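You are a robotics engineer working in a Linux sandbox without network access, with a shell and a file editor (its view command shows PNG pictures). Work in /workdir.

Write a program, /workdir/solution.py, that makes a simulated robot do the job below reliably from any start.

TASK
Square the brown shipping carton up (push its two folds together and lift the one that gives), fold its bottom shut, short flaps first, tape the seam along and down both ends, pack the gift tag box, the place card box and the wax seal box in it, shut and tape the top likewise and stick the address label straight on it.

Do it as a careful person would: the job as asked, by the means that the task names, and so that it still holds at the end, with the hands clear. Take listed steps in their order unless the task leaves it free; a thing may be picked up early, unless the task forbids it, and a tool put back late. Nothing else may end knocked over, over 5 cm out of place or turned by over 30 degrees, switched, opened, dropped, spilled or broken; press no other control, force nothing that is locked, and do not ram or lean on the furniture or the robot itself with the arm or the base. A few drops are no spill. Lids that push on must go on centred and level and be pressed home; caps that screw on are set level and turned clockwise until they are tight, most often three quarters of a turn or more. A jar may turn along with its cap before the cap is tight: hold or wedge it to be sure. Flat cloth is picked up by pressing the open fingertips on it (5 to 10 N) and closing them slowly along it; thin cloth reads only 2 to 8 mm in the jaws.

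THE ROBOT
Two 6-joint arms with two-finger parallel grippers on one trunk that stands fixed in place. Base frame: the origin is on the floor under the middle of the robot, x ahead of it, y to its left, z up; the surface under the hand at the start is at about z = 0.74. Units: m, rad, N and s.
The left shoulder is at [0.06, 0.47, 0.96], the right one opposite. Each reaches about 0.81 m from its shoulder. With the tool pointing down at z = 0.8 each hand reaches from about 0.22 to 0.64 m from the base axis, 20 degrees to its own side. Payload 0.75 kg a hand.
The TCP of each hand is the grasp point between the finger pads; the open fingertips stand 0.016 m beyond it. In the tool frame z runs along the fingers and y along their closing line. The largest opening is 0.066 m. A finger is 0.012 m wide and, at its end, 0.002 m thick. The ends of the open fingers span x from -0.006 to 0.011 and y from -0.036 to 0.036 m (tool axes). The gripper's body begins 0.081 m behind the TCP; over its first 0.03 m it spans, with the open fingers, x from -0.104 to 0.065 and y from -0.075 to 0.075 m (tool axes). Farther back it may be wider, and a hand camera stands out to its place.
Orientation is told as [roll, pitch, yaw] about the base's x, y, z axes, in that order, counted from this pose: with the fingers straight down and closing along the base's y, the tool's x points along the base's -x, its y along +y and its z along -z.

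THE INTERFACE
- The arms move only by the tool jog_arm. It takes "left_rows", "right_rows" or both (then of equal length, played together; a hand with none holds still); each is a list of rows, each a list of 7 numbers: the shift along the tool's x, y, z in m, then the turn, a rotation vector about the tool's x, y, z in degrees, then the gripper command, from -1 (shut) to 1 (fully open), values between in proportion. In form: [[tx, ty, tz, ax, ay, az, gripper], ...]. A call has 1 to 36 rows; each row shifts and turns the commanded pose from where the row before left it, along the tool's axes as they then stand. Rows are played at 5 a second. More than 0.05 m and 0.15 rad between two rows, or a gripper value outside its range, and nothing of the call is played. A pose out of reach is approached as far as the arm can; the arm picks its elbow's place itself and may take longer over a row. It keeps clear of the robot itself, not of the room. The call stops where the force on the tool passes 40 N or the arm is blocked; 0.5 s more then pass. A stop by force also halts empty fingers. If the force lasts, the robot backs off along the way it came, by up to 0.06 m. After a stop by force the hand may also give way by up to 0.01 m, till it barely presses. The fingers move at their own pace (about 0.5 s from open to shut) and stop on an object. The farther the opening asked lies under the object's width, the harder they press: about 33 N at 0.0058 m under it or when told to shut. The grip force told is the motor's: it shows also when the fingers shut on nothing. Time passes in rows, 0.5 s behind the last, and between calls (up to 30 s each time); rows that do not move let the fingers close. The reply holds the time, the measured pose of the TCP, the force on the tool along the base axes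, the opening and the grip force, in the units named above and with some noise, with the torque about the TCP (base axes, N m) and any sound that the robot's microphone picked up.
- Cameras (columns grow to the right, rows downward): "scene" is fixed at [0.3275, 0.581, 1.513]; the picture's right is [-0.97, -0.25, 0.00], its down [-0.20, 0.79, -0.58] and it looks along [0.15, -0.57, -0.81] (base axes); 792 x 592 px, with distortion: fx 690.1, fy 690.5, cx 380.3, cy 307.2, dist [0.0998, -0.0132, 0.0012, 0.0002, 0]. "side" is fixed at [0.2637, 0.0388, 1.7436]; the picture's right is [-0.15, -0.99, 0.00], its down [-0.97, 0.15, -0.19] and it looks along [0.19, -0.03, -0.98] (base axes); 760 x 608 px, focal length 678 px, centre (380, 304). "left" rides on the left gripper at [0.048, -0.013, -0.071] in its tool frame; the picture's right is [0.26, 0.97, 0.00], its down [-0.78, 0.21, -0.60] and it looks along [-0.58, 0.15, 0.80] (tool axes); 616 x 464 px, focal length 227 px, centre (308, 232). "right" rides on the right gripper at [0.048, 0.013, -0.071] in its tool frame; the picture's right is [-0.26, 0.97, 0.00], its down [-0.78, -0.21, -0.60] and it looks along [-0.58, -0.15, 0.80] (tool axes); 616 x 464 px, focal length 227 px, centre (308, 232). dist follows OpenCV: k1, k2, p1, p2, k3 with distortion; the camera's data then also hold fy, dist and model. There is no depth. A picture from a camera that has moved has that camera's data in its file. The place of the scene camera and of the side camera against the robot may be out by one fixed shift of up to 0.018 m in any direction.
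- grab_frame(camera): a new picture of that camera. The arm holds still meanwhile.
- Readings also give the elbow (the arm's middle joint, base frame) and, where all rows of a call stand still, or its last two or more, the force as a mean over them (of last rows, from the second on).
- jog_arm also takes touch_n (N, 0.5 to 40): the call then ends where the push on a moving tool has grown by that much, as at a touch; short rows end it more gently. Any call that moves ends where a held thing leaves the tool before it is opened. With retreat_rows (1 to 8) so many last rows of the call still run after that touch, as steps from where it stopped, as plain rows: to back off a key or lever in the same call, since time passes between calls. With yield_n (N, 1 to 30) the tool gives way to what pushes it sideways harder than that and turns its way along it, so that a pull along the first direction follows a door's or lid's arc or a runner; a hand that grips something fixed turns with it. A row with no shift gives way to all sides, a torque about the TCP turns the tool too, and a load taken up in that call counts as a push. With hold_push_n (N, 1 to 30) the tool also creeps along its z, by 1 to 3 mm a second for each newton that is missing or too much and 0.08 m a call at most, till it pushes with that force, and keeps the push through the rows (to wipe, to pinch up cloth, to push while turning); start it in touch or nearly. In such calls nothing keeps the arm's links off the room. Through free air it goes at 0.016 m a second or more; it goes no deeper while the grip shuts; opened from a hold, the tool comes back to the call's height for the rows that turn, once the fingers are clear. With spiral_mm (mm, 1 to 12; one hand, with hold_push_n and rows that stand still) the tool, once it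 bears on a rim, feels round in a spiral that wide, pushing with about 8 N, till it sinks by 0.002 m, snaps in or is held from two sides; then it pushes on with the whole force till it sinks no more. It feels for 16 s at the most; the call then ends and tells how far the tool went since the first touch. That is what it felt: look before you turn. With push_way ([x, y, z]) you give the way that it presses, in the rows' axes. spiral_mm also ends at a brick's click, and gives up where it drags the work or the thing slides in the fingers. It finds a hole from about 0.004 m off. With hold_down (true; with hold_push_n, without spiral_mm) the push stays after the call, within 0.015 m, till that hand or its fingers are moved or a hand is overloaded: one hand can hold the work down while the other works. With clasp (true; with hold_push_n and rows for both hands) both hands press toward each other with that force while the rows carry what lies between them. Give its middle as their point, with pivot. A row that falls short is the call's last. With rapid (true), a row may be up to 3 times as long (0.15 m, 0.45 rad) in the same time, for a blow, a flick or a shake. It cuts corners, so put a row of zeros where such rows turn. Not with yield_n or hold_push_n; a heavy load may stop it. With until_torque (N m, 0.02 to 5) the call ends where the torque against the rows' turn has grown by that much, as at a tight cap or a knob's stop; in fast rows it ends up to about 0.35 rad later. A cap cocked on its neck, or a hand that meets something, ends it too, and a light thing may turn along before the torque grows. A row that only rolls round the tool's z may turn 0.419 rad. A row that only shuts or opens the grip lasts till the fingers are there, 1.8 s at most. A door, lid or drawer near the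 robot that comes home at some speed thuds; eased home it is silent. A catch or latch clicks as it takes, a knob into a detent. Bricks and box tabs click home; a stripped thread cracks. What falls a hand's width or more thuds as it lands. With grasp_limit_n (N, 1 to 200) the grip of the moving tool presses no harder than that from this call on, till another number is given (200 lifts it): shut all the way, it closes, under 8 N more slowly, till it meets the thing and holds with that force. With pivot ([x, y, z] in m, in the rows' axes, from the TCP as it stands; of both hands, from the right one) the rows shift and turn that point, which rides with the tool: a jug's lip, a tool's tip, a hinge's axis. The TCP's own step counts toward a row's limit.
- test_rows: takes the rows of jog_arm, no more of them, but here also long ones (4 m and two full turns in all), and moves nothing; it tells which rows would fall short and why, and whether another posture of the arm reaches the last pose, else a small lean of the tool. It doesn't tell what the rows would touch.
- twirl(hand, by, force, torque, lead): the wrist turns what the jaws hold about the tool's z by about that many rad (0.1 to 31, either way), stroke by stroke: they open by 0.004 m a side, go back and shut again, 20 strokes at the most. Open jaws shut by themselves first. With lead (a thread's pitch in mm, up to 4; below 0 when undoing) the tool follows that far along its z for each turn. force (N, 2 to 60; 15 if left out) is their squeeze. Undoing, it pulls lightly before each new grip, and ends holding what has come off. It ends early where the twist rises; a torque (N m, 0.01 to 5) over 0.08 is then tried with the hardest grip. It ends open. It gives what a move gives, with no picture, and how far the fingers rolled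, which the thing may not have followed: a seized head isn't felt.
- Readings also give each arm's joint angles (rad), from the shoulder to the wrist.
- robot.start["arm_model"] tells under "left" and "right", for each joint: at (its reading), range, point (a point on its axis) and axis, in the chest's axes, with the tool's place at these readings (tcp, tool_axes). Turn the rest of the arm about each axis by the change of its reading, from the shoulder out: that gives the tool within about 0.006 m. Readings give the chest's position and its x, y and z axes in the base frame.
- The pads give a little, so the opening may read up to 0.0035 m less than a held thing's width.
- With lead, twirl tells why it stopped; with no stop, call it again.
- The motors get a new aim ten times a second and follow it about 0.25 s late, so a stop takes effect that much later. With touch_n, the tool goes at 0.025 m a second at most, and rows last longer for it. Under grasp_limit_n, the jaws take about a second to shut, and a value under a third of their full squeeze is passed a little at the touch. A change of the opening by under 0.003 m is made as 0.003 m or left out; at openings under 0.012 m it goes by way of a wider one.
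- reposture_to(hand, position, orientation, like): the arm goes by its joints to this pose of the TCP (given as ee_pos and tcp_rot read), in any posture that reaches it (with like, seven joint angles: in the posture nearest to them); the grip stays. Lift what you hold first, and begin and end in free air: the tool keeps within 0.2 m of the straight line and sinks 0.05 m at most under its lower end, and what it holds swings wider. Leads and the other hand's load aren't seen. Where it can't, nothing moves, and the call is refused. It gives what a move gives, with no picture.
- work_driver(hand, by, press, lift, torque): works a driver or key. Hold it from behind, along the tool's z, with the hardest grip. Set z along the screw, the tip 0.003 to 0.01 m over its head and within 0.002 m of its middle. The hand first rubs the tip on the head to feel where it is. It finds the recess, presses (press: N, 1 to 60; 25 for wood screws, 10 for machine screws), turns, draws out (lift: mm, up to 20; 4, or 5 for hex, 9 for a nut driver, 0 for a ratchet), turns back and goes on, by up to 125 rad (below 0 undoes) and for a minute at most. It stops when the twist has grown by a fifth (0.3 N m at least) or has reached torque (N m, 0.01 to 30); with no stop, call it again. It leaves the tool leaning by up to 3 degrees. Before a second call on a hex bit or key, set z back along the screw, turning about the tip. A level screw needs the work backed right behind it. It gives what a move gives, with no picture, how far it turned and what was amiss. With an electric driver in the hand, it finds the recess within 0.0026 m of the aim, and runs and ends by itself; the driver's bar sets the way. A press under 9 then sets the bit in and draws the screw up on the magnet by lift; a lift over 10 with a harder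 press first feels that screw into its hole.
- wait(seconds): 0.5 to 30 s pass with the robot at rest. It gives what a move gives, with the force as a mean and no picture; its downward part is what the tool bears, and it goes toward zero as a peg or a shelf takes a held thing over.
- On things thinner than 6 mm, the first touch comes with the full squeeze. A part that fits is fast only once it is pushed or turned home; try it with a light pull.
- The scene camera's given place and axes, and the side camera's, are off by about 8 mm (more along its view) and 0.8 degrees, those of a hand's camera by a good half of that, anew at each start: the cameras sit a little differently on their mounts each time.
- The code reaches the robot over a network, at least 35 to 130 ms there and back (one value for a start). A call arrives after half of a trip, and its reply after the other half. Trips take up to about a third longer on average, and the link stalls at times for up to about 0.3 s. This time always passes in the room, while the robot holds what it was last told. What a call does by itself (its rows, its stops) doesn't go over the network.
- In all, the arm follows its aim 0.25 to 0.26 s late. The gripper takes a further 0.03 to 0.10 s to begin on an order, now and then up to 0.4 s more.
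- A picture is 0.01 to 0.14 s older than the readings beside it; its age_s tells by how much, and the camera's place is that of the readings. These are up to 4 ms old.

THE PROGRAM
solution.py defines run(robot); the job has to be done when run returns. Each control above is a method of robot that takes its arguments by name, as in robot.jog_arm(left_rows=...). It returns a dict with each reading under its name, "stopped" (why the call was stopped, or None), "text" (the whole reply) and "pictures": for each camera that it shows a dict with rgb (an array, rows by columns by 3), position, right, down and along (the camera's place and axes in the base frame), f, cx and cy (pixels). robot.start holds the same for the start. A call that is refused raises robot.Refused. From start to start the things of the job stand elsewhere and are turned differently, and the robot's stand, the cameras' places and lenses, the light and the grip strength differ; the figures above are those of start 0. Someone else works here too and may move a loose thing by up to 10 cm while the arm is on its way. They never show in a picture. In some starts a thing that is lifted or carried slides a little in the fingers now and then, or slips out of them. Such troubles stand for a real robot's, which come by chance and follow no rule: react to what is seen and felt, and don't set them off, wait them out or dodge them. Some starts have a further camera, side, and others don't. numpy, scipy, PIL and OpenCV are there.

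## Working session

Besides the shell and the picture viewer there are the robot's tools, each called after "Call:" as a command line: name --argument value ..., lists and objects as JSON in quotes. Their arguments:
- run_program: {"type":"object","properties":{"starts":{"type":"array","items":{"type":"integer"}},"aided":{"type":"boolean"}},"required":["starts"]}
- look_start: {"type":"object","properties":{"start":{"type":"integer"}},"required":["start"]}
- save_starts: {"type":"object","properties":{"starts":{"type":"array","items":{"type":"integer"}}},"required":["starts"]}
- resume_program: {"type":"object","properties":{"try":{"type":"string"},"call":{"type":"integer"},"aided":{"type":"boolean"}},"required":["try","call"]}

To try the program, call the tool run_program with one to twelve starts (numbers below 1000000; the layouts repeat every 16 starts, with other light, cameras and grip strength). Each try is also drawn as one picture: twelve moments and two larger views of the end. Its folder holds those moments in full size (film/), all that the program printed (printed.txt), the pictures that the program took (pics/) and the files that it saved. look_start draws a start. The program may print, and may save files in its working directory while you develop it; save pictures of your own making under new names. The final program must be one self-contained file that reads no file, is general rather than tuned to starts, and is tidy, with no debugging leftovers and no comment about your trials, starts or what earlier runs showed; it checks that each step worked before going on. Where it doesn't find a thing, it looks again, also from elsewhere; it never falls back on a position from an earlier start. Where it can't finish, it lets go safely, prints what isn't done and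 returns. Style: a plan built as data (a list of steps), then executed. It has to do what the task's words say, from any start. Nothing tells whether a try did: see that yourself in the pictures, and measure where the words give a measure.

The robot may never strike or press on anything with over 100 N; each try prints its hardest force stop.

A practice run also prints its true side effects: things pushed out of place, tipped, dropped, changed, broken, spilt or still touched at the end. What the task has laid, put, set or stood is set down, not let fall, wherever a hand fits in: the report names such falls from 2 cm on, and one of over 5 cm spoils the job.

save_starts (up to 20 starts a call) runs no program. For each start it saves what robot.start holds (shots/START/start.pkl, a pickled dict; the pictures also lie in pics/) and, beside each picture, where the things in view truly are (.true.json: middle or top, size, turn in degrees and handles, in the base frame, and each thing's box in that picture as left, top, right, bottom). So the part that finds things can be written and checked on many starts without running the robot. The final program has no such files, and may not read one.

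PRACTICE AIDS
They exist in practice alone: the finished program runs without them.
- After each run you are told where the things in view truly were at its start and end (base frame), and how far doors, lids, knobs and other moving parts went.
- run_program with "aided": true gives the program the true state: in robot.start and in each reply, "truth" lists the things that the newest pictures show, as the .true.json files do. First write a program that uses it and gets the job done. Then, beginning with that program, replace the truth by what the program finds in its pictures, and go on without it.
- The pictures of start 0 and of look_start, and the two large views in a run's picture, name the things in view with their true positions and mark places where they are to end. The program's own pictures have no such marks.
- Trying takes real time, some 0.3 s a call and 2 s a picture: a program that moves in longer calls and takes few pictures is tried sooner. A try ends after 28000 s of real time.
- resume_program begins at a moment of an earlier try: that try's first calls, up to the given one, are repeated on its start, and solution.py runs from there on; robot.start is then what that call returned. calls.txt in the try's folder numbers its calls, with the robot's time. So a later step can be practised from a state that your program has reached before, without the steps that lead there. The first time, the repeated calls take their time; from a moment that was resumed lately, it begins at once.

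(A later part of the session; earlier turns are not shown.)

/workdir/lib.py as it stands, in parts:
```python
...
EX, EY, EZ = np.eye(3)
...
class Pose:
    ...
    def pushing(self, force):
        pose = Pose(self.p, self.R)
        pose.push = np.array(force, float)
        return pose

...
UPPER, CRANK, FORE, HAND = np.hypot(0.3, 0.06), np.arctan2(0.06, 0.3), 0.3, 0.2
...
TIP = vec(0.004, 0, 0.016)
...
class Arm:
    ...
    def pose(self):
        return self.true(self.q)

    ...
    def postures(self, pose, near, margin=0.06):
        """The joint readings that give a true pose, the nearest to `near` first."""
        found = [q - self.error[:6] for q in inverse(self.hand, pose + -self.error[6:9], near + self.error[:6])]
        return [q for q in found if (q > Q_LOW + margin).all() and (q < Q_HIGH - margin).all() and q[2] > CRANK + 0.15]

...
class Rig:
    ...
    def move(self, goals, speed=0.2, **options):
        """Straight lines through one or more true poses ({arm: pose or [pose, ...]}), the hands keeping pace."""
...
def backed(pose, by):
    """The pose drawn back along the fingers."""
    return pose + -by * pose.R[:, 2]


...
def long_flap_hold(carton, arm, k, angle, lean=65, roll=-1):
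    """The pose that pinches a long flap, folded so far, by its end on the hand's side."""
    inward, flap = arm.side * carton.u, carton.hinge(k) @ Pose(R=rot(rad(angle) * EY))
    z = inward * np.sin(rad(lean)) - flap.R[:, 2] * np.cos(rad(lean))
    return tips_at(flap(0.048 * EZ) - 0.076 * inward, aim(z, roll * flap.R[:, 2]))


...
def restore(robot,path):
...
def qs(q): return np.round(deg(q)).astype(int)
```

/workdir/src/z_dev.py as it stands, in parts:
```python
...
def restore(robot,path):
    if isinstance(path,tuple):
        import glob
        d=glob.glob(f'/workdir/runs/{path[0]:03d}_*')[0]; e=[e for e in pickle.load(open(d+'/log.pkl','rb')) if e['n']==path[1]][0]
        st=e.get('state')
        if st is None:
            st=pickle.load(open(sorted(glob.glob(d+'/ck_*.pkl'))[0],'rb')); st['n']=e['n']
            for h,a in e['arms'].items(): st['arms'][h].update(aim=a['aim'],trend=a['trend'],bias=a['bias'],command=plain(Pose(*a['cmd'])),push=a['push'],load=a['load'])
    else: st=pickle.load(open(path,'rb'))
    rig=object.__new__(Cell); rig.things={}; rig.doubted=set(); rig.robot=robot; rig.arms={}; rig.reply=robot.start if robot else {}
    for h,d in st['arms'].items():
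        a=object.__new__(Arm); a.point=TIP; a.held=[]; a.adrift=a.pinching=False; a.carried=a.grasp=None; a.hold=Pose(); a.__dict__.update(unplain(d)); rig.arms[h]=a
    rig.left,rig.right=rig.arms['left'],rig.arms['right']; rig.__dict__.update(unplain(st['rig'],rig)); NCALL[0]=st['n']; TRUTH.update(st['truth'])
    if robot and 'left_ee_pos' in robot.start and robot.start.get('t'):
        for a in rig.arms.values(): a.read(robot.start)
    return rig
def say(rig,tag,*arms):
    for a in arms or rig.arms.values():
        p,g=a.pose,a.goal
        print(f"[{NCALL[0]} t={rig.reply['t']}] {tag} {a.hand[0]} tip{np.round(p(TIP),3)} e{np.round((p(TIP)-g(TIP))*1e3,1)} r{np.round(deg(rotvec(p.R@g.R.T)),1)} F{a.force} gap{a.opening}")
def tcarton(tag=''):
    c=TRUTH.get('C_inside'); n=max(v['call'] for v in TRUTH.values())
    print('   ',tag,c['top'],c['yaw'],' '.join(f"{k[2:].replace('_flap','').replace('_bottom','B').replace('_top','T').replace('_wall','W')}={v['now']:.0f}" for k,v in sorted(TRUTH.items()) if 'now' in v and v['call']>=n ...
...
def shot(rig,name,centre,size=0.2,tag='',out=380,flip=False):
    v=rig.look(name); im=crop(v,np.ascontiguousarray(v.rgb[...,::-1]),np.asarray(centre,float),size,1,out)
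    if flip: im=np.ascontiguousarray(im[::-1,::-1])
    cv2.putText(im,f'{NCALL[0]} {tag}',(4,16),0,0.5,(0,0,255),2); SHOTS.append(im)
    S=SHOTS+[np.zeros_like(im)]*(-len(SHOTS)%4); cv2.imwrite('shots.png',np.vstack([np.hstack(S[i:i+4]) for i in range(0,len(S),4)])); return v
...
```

View /workdir/runs/069_start3/film.png

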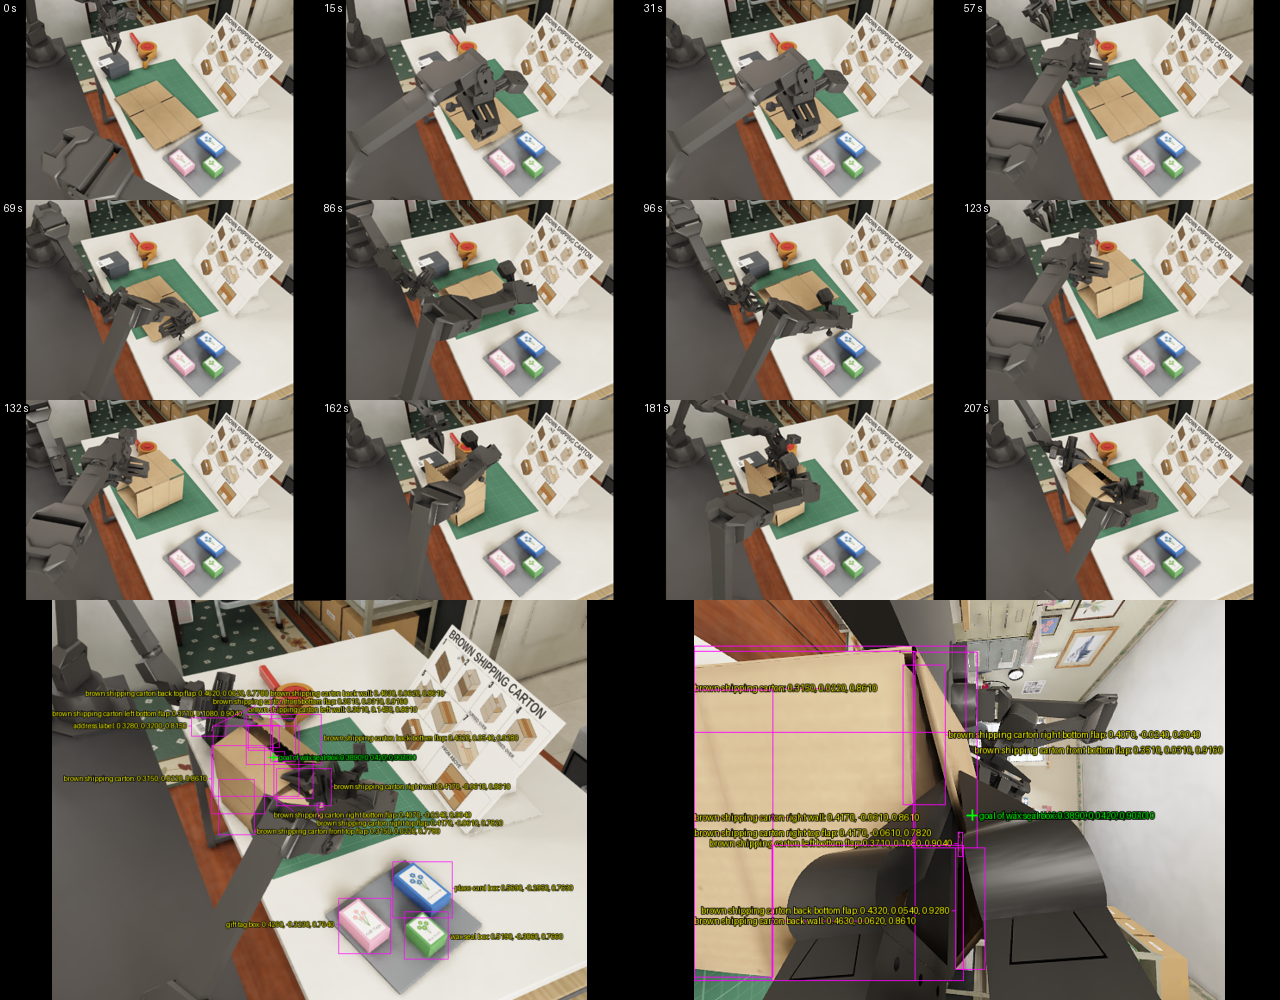

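```bash
cd /workdir && cat > t.py <<'E'
from lib import *
import glob
L=pickle.load(open('runs/069_start3/log.pkl','rb'))
for e in L:
    if e['n'] in (142,143): print(e['rep']['text'][:900]); 
st=[e for e in L if e['n']==142][0]['state']; pickle.dump(st,open('/tmp/s.pkl','wb')); cell=restore(None,'/tmp/s.pkl'); a=cell.left; q=a.aim
for ang in np.linspace(0,78,9):
    p=long_flap_hold(cell.carton,a,2,ang); q=a.postures(p,q)[0]; print(round(ang),qs(q),np.round(backed(p,HAND).p,3))
E
python3 t.py
```

```text
t: 201.7
left_ee_pos: [0.4649, 0.1558, 0.9664]
left_tcp_rot: [0.068, -1.141, -1.284]
left_wrist_force: [-4.4, 4.4, 2.3]
left_mean force: [-5.35, 3.45, 2.07]
left_wrist_torque: [0.06, 0.05, -0.36]
left_finger_gap: 0.0023
left_grip_force: 33.2
left_joint angles: [0.4, 0.258, 0.0, 1.979, -1.478, -0.723, 1.004]
left_elbow: [0.183, 0.4179, 1.2351]
right_ee_pos: [0.3789, -0.0417, 0.9037]
right_tcp_rot: [1.409, -0.225, 0.763]
right_wrist_force: [-4.2, -1.8, 7.5]
right_mean force: [-3.99, -2.84, 8.44]
right_wrist_torque: [-0.25, -0.36, -0.18]
right_finger_gap: 0.0023
right_grip_force: 33.0
right_joint angles: [0.559, 0.923, 0.0, 1.203, 1.347, 1.628, -0.803]
right_elbow: [0.2931, -0.324, 1.093]
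left joints allow a turn about the tool's z of: [4.014, -1.92]
chest position: [-0.0002, -0.0001, 0.9599]
chest axes: [[1.0, 0.0, 0.0001], [0.0, 1.0, 0.0], [-0.0001, 0.0, 1.0]]
t: 207.3
left_ee_pos: [0.4129, 0.1503, 0.9278]
left_tcp_rot: [1.45, -0.499, -2.292]
left_wrist_force: [-1.0, 3.2, 0.9]
left_wrist_torque: [0.28, 0.99, -0.75]
left_finger_gap: 0.0055
left_grip_force: 32.9
left_joint angles: [0.707, 0.339, 0.0, 2.384, -0.082, -1.049, -1.035]
left_elbow: [0.1789, 0.3689, 1.2231]
right_ee_pos: [0.3805, -0.0433, 0.9025]
right_tcp_rot: [1.402, -0.206, 0.758]
right_wrist_force: [-0.7, -0.7, 1.5]
right_wrist_torque: [-0.66, -0.55, 0.03]
right_finger_gap: 0.0023
right_grip_force: 33.4
right_joint angles: [0.555, 0.925, 0.0, 1.201, 1.34, 1.627, -0.784]
right_elbow: [0.2942, -0.3249, 1.0931]
left joints allow a turn about the tool's z of: [1.92, -4.014]
chest position: [-0.0002, 0.0, 0.9599]
chest axes: [[1.0, 0.0, 0.0001], [0.0, 1.0, -0.0001], [-0.0001, 0.0001, 1.0]]
stops so far: 1
stopped in row 24 (left hand): the arm was blocked; the commanded pose is now the 
0 [ 23  15 113 -86 -42  58] [0.396 0.336 1.05 ]
10 [ 25  12 118 -78 -37  44] [0.373 0.33  1.048]
20 [ 28  10 122 -67 -33  26] [0.35  0.324 1.042]
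29 [ 31  10 126 -53 -31   5] [0.329 0.318 1.032]
39 [ 33  10 129 -38 -33 -17] [0.309 0.312 1.018]
49 [ 36  11 132 -25 -37 -37] [0.292 0.308 1.001]
58 [ 38  14 135 -15 -44 -53] [0.279 0.304 0.982]
68 [ 40  17 136  -9 -52 -67] [0.268 0.301 0.96 ]
78 [ 41  22 137  -6 -61 -78] [0.261 0.299 0.937]
```

View /workdir/runs/069_start3/film/11_207s.png

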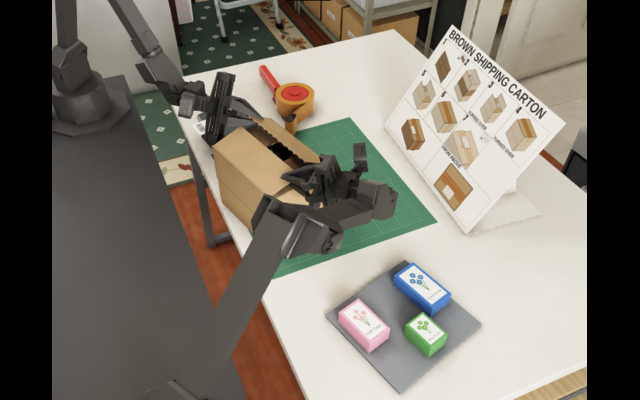

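```bash
cd /workdir && for r in 058 059; do echo "## $r"; sed -n '/^RESUME *= *[^N]/,$p' runs/${r}_start15/solution.py | cut -c1-260; cut -c1-200 runs/${r}_start15/out.txt | tail -14; done
```

```text
## 058
RESUME='/workdir/runs/055_start15/ck_packed.pkl'
def main(cell):
    rig=cell; L,R=rig.left,rig.right
    cell.things['carton']=Carton('upright',rig.cx)
    def refit(fl,sp):
        cell.things['carton']=Carton('upright',np.r_[cell.carton.x[:4],rad(fl)]); cell.watch(cell.carton.x); V=cell.views()
        c,s=cell.carton.fitted(V,[0.01,0.01,0.1,0.1,*sp]); print(cs(c),s); tcarton(); cell.things['carton']=c; return c,V
    def flaps(*v): cell.things['carton']=Carton('upright',np.r_[cell.carton.x[:4],rad(v)])
    c=cell.carton; mid=c.level.p+0.1*EZ
    ways=[short_way(c,a,100,0) for a in (L,R)]; L.grip=R.grip=-1
    cell.begin(*ways); cell.move({w.arm:w.path[2:] for w in ways},0.1); say(rig,'folded'); tcarton(); cell.call('wait',seconds=3)
    cell.move({w.arm:[p+0*EZ for p in w.path[:-6:-1]]+[w.path[-5]+0.05*EZ] for w in ways},0.15)
    c,V=refit([0,58,0,58],[0.1,0.2,0.1,0.2]); show(V[1:],c.blocks(),mid,0.3)
    if 'DRY' in os.environ: flaps(0,58,0,58); c=cell.carton
    checkpoint(rig,'pre')
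    H,F=L,R; hold,short,near,far=holding_way(c,H),short_way(c,F,93,-0.02),long_way(c,F,0),long_way(c,H,2)
    print([(round(w.ease,2),w.choice) for w in (hold,short,near,far)])
    H.grip=1
    cell.begin(hold,short); say(rig,'begin')
    cell.move({H:hold.path[2:-2],F:short.path[2:]},0.08); say(rig,'folded'); tcarton(); flaps(0,93,0,93)
    cell.move({H:hold.path[-2:]},0.05); say(rig,'hold',H); tcarton(); shot(rig,H.hand,H.pose(TIP),0.13,'hold',flip=True)
    checkpoint(rig,'hold')
    cell.move({F:[F.goal+0.01*EZ,F.goal+(0.07*EZ-0.06*F.side*c.u)]},0.1); say(rig,'F off',H); tcarton(); shot(rig,H.hand,H.pose(TIP),0.13,'alone',flip=True)
    cell.begin(near); cell.move({F:near.path[2:-3]},0.1); say(rig,'60'); shot(rig,'scene',mid,0.35,'60'); tcarton()
    cell.move({H:[H.goal+0.015*EZ,H.goal+(0.1*EZ-0.03*H.side*c.u)]},0.1)
    cell.move({F:near.path[-3:]+[near.path[-1].pushing(-11*EZ)]},0.1); say(rig,'90',F); shot(rig,'scene',mid,0.35,'90'); tcarton(); flaps(90,90,0,90)
    H.grip=-1; cell.begin(far); cell.move({H:far.path[2:]+[far.path[-1].pushing(-11*EZ)]},0.1); say(rig,'far'); shot(rig,'scene',mid,0.35,'far'); tcarton()
    cell.call('wait',seconds=6)
    cell.move({w.arm:[p+0*EZ for p in w.path[:-7:-1]]+[w.path[-6]+0.05*EZ] for w in (near,far)},0.1)
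    c,V=refit([45,90,45,90],[0.2,0.01,0.2,0.01]); keep(V,'shut'); show(V[1:],c.blocks(),mid,0.35)
    checkpoint(rig,'top')
== checkpoint hold call 345 t=496.5
[346 t=498.6] F off l tip[0.462 0.018 0.822] e[ 0.4  1.9 -4. ] r[0.4 0.4 0.2] F[-10.   12.3   2.2] gap0.0657
     [0.408, 0.007, 0.748] -76.0 backB=90 backT=0 backW=93 frontB=90 frontT=-1 leftB=90 leftT=100 leftW=87 rightB=90 rightT=95 rightW=87
[351 t=508.1] 60 l tip[0.469 0.024 0.822] e[ 7.7  8.6 -3.9] r[ 0.8 -0.1  1. ] F[-3.4  5.6  2.3] gap0.066
[351 t=508.1] 60 r tip[ 0.396 -0.037  0.861] e[ 4.3 -6.6 -7. ] r[-0.4  0.5 -1.3] F[-6.1 -9.2  3. ] gap0.0
     [0.456, 0.012, 0.748] -53.0 backB=90 backT=3 backW=93 frontB=90 frontT=-1 leftB=90 leftT=101 leftW=87 rightB=90 rightT=87
[354 t=512.0] 90 r tip[ 0.4  -0.03  0.83] e[-2.5 -2.1 -8.6] r[-0.3  0.8 -0.6] F[-2.8 -4.9  7.5] gap0.0
     [0.464, 0.016, 0.748] -52.0 backB=90 backT=1 backW=93 frontT=-1 leftB=90 leftT=60 leftW=87 rightB=90 rightT=87 rightW=87
[359 t=520.4] far l tip[0.416 0.04  0.82 ] e[ -8.8   4.3 -16.3] r[ 1.6  0.5 -1.4] F[-0.1  0.8  9.2] gap0.0
[359 t=520.4] far r tip[ 0.4   -0.03   0.825] e[ -3.   -2.2 -12.8] r[-0.4  1.1 -0.5] F[-1.2 -2.6  3.2] gap0.0
     [0.456, 0.027, 0.748] -49.0 backB=90 backT=1 backW=93 frontB=90 frontT=1 leftB=90 leftT=101 leftW=87 rightB=90 rightT=86
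upright [0.4223 0.0068] [-80.9  92.1  42.6  90.   59.1  90. ] 0.039192399049881234
     [0.457, 0.027, 0.748] -49.0 backB=90 backT=1 backW=92 frontB=90 frontT=1 leftT=60 leftW=88 rightB=90 rightT=85 rightW=88
== checkpoint top call 367 t=533.4
## 059
RESUME='/workdir/runs/058_start15/ck_hold.pkl'
def main(cell):
    rig=cell; L,R=rig.left,rig.right
    def refit(fl,sp):
        cell.things['carton']=Carton('upright',np.r_[cell.carton.x[:4],rad(fl)]); cell.watch(cell.carton.x); V=cell.views()
        c,s=cell.carton.fitted(V,[0.01,0.01,0.1,0.1,*sp]); print(cs(c),s); tcarton(); cell.things['carton']=c; return c,V
    def flaps(*v): cell.things['carton']=Carton('upright',np.r_[cell.carton.x[:4],rad(v)])
    c=cell.carton; mid=c.level.p+0.1*EZ
    H,F=L,R; near,far=pinching_way(c,F,0),pinching_way(c,H,2)
    print([(round(w.ease,2),w.choice,qs(w.q)) for w in (near,far)])
    cell.move({F:[F.goal+0.01*EZ,F.goal+(0.07*EZ-0.06*F.side*c.u)]},0.1)
    def clr(tag,a):
        A=arm_blocks(a,a.aim); print('   clr',tag,round(clearance(arm_blocks(L,L.aim),arm_blocks(R,R.aim))*1e3),round(clearance(A[8:],cell.carton.blocks())*1e3),qs(a.aim))
    for w,k in ((near,0),(far,2)):
        a=w.arm; a.grip=grip_for(0.03)
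        cell.begin(w); cell.move({a:w.path[2]},0.08); clr('in',a); cell.grip(a,0,3,grasp_limit_n=200); say(rig,'pinch',a); tcarton(); shot(rig,'side',mid,0.35,'pinch')
        cell.move({a:w.path[3:6]},0.1); say(rig,'30',a); tcarton()
        cell.move({a:w.path[6:]},0.1); say(rig,'78',a); tcarton(); flaps(78,90,39*k,90); clr('78',a); shot(rig,'scene',mid,0.35,'78')
        if a is F: cell.move({H:[H.goal+0.015*EZ,H.goal+(0.1*EZ-0.03*H.side*c.u)]},0.1); tcarton()
    cell.call('wait',seconds=5); checkpoint(rig,'pinched')
    cell.move({w.arm:[p+0*EZ for p in w.path[:-5:-1]] for w in (near,far)},0.1); tcarton()
    L.grip=R.grip=grip_for(0.02); cell.stay([L,R],2)
    cell.move({a:a.goal+-0.05*a.goal.R[:,2] for a in (L,R)},0.1)
    c,V=refit([45,90,45,90],[0.2,0.01,0.2,0.01]); keep(V,'shut'); show(V,c.blocks(),mid,0.35)
    checkpoint(rig,'top')
     [0.409, 0.008, 0.748] -76.0 backB=90 backT=74 backW=93 frontB=90 frontT=-1 leftB=90 leftT=88 leftW=87 rightB=90 rightT=89 rightW=87
   clr in 156 50 [ 26  29 108 -78 -44  48]
[361 t=523.6] pinch l tip[0.471 0.098 0.879] e[ 1.5 -0.8 -1.6] r[ 0.3 -0.5  0.2] F[-7.3  4.1  4.1] gap0.0022
     [0.41, 0.008, 0.748] -76.0 backB=90 backT=74 backW=93 frontB=90 frontT=1 leftT=88 leftW=87 rightB=90 rightT=89 rightW=87
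[363 t=526.3] 30 l tip[0.448 0.095 0.874] e[ 1.9  1.  -0.5] r[-0.4  0.7  0.9] F[ 9.6 -6.7  0.1] gap0.0025
     [0.408, 0.009, 0.748] -76.0 backB=90 backT=74 backW=93 frontB=90 frontT=27 leftB=90 leftT=88 leftW=87 rightB=90 rightT=89 rightW=87
[364 t=529.9] 78 l tip[0.426 0.089 0.846] e[2.  0.8 2.8] r[-1.7  1.   0.6] F[-5.4  6.8 17.1] gap0.0025
     [0.408, 0.009, 0.748] -76.0 backB=90 backT=74 backW=93 frontB=90 frontT=74 leftB=90 leftT=89 leftW=87 rightB=90 rightT=89 rightW=87
   clr 78 154 36 [ 43  39 126  -7 -71 -77]
== checkpoint pinched call 366 t=535.8
     [0.408, 0.008, 0.748] -76.0 backT=48 backW=93 frontB=90 frontT=48 leftB=90 leftT=89 leftW=87 rightB=90 rightT=89 rightW=87
upright [0.413  0.0061] [-75.3  92.5  42.9  90.   44.3  90. ] 0.7713950762016413
     [0.407, 0.009, 0.748] -75.0 backB=90 backT=43 backW=93 frontB=90 frontT=42 leftT=88 leftW=87 rightB=90 rightT=88 rightW=87
== checkpoint top call 374 t=545.2
```

```bash
cd /workdir && sed -i "s|d=glob.glob(f'/workdir/runs/{path\[0\]:03d}_\*')\[0\]|d=glob.glob(f'/workdir/runs/{path[0]:03d}_'+(f'start{path[2]}' if len(path)>2 else '*'))[0]|" src/z_dev.py && cat > e.py <<'E'
RESUME=(69,142,3)
def main(cell):
    a=cell.left; c=cell.carton
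    for angs in ((10,20,30,40),(50,),(58,),(64,),(70,),(76,)):
        cell.move({a:[long_flap_hold(c,a,2,g).pushing(-(3+g/25)*EZ) for g in angs]},0.1); say(cell,str(angs),a); print(qs(a.q),qs(a.aim),cell.reply['left_wrist_torque'])
        if angs[0]>45: shot(cell,'left',a.pose(TIP),0.12,str(angs)); shot(cell,'right',a.pose(TIP),0.12,str(angs)); tcarton()
E
./mk e.py
```

```text
(no output)
```

Call:
resume_program --try "runs/069_start3" --call 142 --aided true

```text
start 3: the program ran to its end; ended at 212 s after 14 calls; force stops 0; side effects: order back bottom is still touched; order front bottom is still touched; order right bottom is still touched; picture: runs/070_start3/film.png
truly, at the start (base frame, m): gift tag box middle [0.426, -0.323, 0.764], turned 15.0 degrees; brown shipping carton inside top [0.402, 0.038, 0.818], turned -81.0 degrees; place card box middle [0.569, -0.295, 0.763], turned 15.0 degrees; wax seal box middle [0.519, -0.386, 0.766], turned 15.0 degrees; address label middle [0.328, 0.32, 0.815], turned -80.0 degrees; brown shipping carton left bottom flap middle [0.358, 0.061, 0.748], turned to 0.0 degrees (shut 90.0, open 0.0); brown shipping carton front bottom flap middle [0.359, 0.03, 0.742], turned to 0.0 degrees (shut 90.0, open 0.0); brown shipping carton left wall middle [0.437, 0.074, 0.748], turned to 2.0 degrees (shut 90.0, open 0.0); label feeder middle [0.372, 0.328, 0.777], turned -80.0 degrees; brown shipping carton left top flap middle [0.516, 0.086, 0.748], turned to 0.0 degrees (shut 90.0, open 0.0); brown shipping carton front top flap middle [0.524, 0.057, 0.742], turned to 0.0 degrees (shut 90.0, open 0.0); brown shipping carton back bottom flap middle [0.383, -0.118, 0.751], turned to 0.0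 degrees (shut 90.0, open 0.0); brown shipping carton back wall middle [0.465, -0.104, 0.751], turned to 178.0 degrees (shut 90.0, open 0.0); brown shipping carton right bottom flap middle [0.391, -0.147, 0.744], turned to -0.0 degrees (shut 90.0, open 0.0); brown shipping carton right wall middle [0.47, -0.134, 0.744], turned to 2.0 degrees (shut 90.0, open 0.0); brown shipping carton back top flap middle [0.548, -0.091, 0.751], turned to 0.0 degrees (shut 90.0, open 0.0)
truly, at the end (base frame, m): brown shipping carton middle [0.314, 0.022, 0.861], turned -75.0 degrees; gift tag box middle [0.426, -0.323, 0.764], turned 15.0 degrees; brown shipping carton inside top [0.388, 0.042, 0.901], turned -75.0 degrees; place card box middle [0.569, -0.295, 0.763], turned 15.0 degrees; wax seal box middle [0.519, -0.386, 0.766], turned 15.0 degrees; address label middle [0.328, 0.32, 0.815], turned -80.0 degrees; brown shipping carton right bottom flap middle [0.406, -0.024, 0.904], turned to 88.8 degrees (shut 90.0, open 0.0); brown shipping carton left bottom flap middle [0.371, 0.108, 0.904], turned to 88.8 degrees (shut 90.0, open 0.0); brown shipping carton right wall middle [0.417, -0.061, 0.861], turned to 89.9 degrees (shut 90.0, open 0.0); brown shipping carton left wall middle [0.361, 0.145, 0.861], turned to 89.9 degrees (shut 90.0, open 0.0); brown shipping carton back bottom flap middle [0.432, 0.054, 0.928], turned to 56.9 degrees (shut 90.0, open 0.0); brown shipping carton front bottom flap middle [0.35, 0.032, 0.916], turned to 76.6 degrees (shut 90.0, open 0.0); brown shipping carton back wall middle [0.463, 0.062, 0.861], turned to 90.1 degrees (shut 90.0, open 0.0); brown shipping carton right top flap middle [0.416, -0.061, 0.782], turned to -0.0 degrees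 (shut 90.0, open 0.0); brown shipping carton left top flap middle [0.361, 0.145, 0.782], turned to 0.0 degrees (shut 90.0, open 0.0); brown shipping carton front top flap middle [0.315, 0.022, 0.778], turned to 0.6 degrees (shut 90.0, open 0.0)
truly, parts that move: brown shipping carton left bottom flap turns from 90 (shut) to 0 (open) degrees: 0 at the start, 0 to 101 on the way, 88.8 at the end; brown shipping carton front bottom flap turns from 90 (shut) to 0 (open) degrees: 0 at the start, 0 to 76.6 on the way, 76.6 at the end; brown shipping carton left wall turns from 90 (shut) to 0 (open) degrees: 2 at the start, 2 to 135 on the way, 89.9 at the end; brown shipping carton left top flap turns from 90 (shut) to 0 (open) degrees: 0 at the start, 0 to 0 on the way, 0 at the end; brown shipping carton front top flap turns from 90 (shut) to 0 (open) degrees: 0 at the start, 0 to 2 on the way, 0.6 at the end; brown shipping carton back bottom flap turns from 90 (shut) to 0 (open) degrees: 0 at the start, -0.5 to 60.3 on the way, 56.9 at the end; brown shipping carton back wall turns from 90 (shut) to 0 (open) degrees: 178 at the start, 45 to 178 on the way, 90.1 at the end; brown shipping carton right bottom flap turns from 90 (shut) to 0 (open) degrees: -0 at the start, -0 to 99.8 on the way, 88.8 at the end
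```

```bash
cd /workdir && W=200 ./last 1
```

```text
## runs/070_start3
[143 t=204.8] (10, 20, 30, 40) l tip[0.418 0.142 0.945] e[0.7 1.  1.1] r[-0.7  0.5  0.5] F[-1.7  2.1 11.3] gap0.0023
[ 33  10 130 -36 -33 -19] [ 34  10 130 -37 -33 -19] [0.33, 0.26, 0.03]
[144 t=206.0] (50,) l tip[0.412 0.14  0.938] e[0.3 0.7 0.2] r[-0.3  0.2  0.6] F[ 0.8 -0.7  9. ] gap0.0023
[ 36  11 133 -23 -38 -39] [ 36  11 133 -24 -38 -39] [0.01, 0.05, -0.34]
     [0.387, 0.043, 0.901] -75.0 backB=50 backW=92 frontB=76 frontT=1 leftB=89 leftT=0 leftW=88 rightB=88 rightT=-0 rightW=88
[147 t=207.4] (58,) l tip[0.408 0.139 0.932] e[0.1 0.8 0. ] r[-0.4 -0.2  0.3] F[ 2.2 -2.8  9.8] gap0.0023
[ 38  14 135 -15 -44 -53] [ 38  14 135 -16 -44 -52] [0.37, 0.17, 0.11]
     [0.387, 0.043, 0.901] -75.0 backB=58 backW=92 frontB=76 frontT=1 leftB=89 leftT=0 leftW=88 rightB=88 rightT=-0 rightW=88
[150 t=208.8] (64,) l tip[0.407 0.139 0.931] e[1.6 1.3 2.6] r[-2.1  1.6  1. ] F[ 3.1  1.8 14.4] gap0.0023
[ 39  15 136 -11 -49 -59] [ 39  16 136 -12 -48 -61] [0.26, 0.94, -0.66]
     [0.387, 0.043, 0.901] -75.0 backB=60 backW=91 frontB=76 frontT=1 leftB=89 leftT=0 leftW=89 rightB=88 rightT=-0 rightW=89
[153 t=210.1] (70,) l tip[0.408 0.141 0.933] e[4.5 3.5 9.4] r[-6.7  5.5  2.3] F[ 1.9  0.6 23.6] gap0.0035
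[ 40  17 136  -7 -54 -61] [ 40  18 136  -8 -54 -69] [1.16, 2.92, -0.07]
     [0.388, 0.043, 0.901] -75.0 backB=58 backW=91 frontB=76 frontT=1 leftB=89 leftT=0 leftW=89 rightB=89 rightT=-0 rightW=89
[156] STOP stopped in row 2 (left hand): the arm was blocked; the commanded pose is now the measured one
Traceback (most recent call last):
  File "solution.py", line 2172, in run
    try: main(rig)
         ~~~~^^^^^
  File "solution.py", line 2222, in main
    cell.move({a:[long_flap_hold(c,a,2,g).pushing(-(3+g/25)*EZ) for g in angs]},0.1); say(cell,str(angs),a); print(qs(a.q),qs(a.aim),cell.reply['left_wrist_torque'])
    ~~~~~~~~~^^^^^^^^^^^^^^^^^^^^^^^^^^^^^^^^^^^^^^^^^^^^^^^^^^^^^^^^^^^^^^^^^^^^^^^
  File "solution.py", line 548, in move
    self.glide({arm: list(zip(tracks[arm], (pose.push for pose in paths[arm]))) for arm in paths}, **options)
    ~~~~~~~~~~^^^^^^^^^^^^^^^^^^^^^^^^^^^^^^^^^^^^^^^^^^^^^^^^^^^^^^^^^^^^^^^^^^^^^^^^^^^^^^^^^^^^^^^^^^^^^^^
  File "solution.py", line 534, in glide
    self.play(fine, **options)
    ~~~~~~~~~^^^^^^^^^^^^^^^^^
  File "solution.py", line 524, in play
    raise Trouble("a move was cut short: " + (reply["stopped"] or "out of reach"))
<run_path>.Trouble: a move was cut short: stopped in row 2 (left hand): the arm was blocked; the commanded pose is now the measured one
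```

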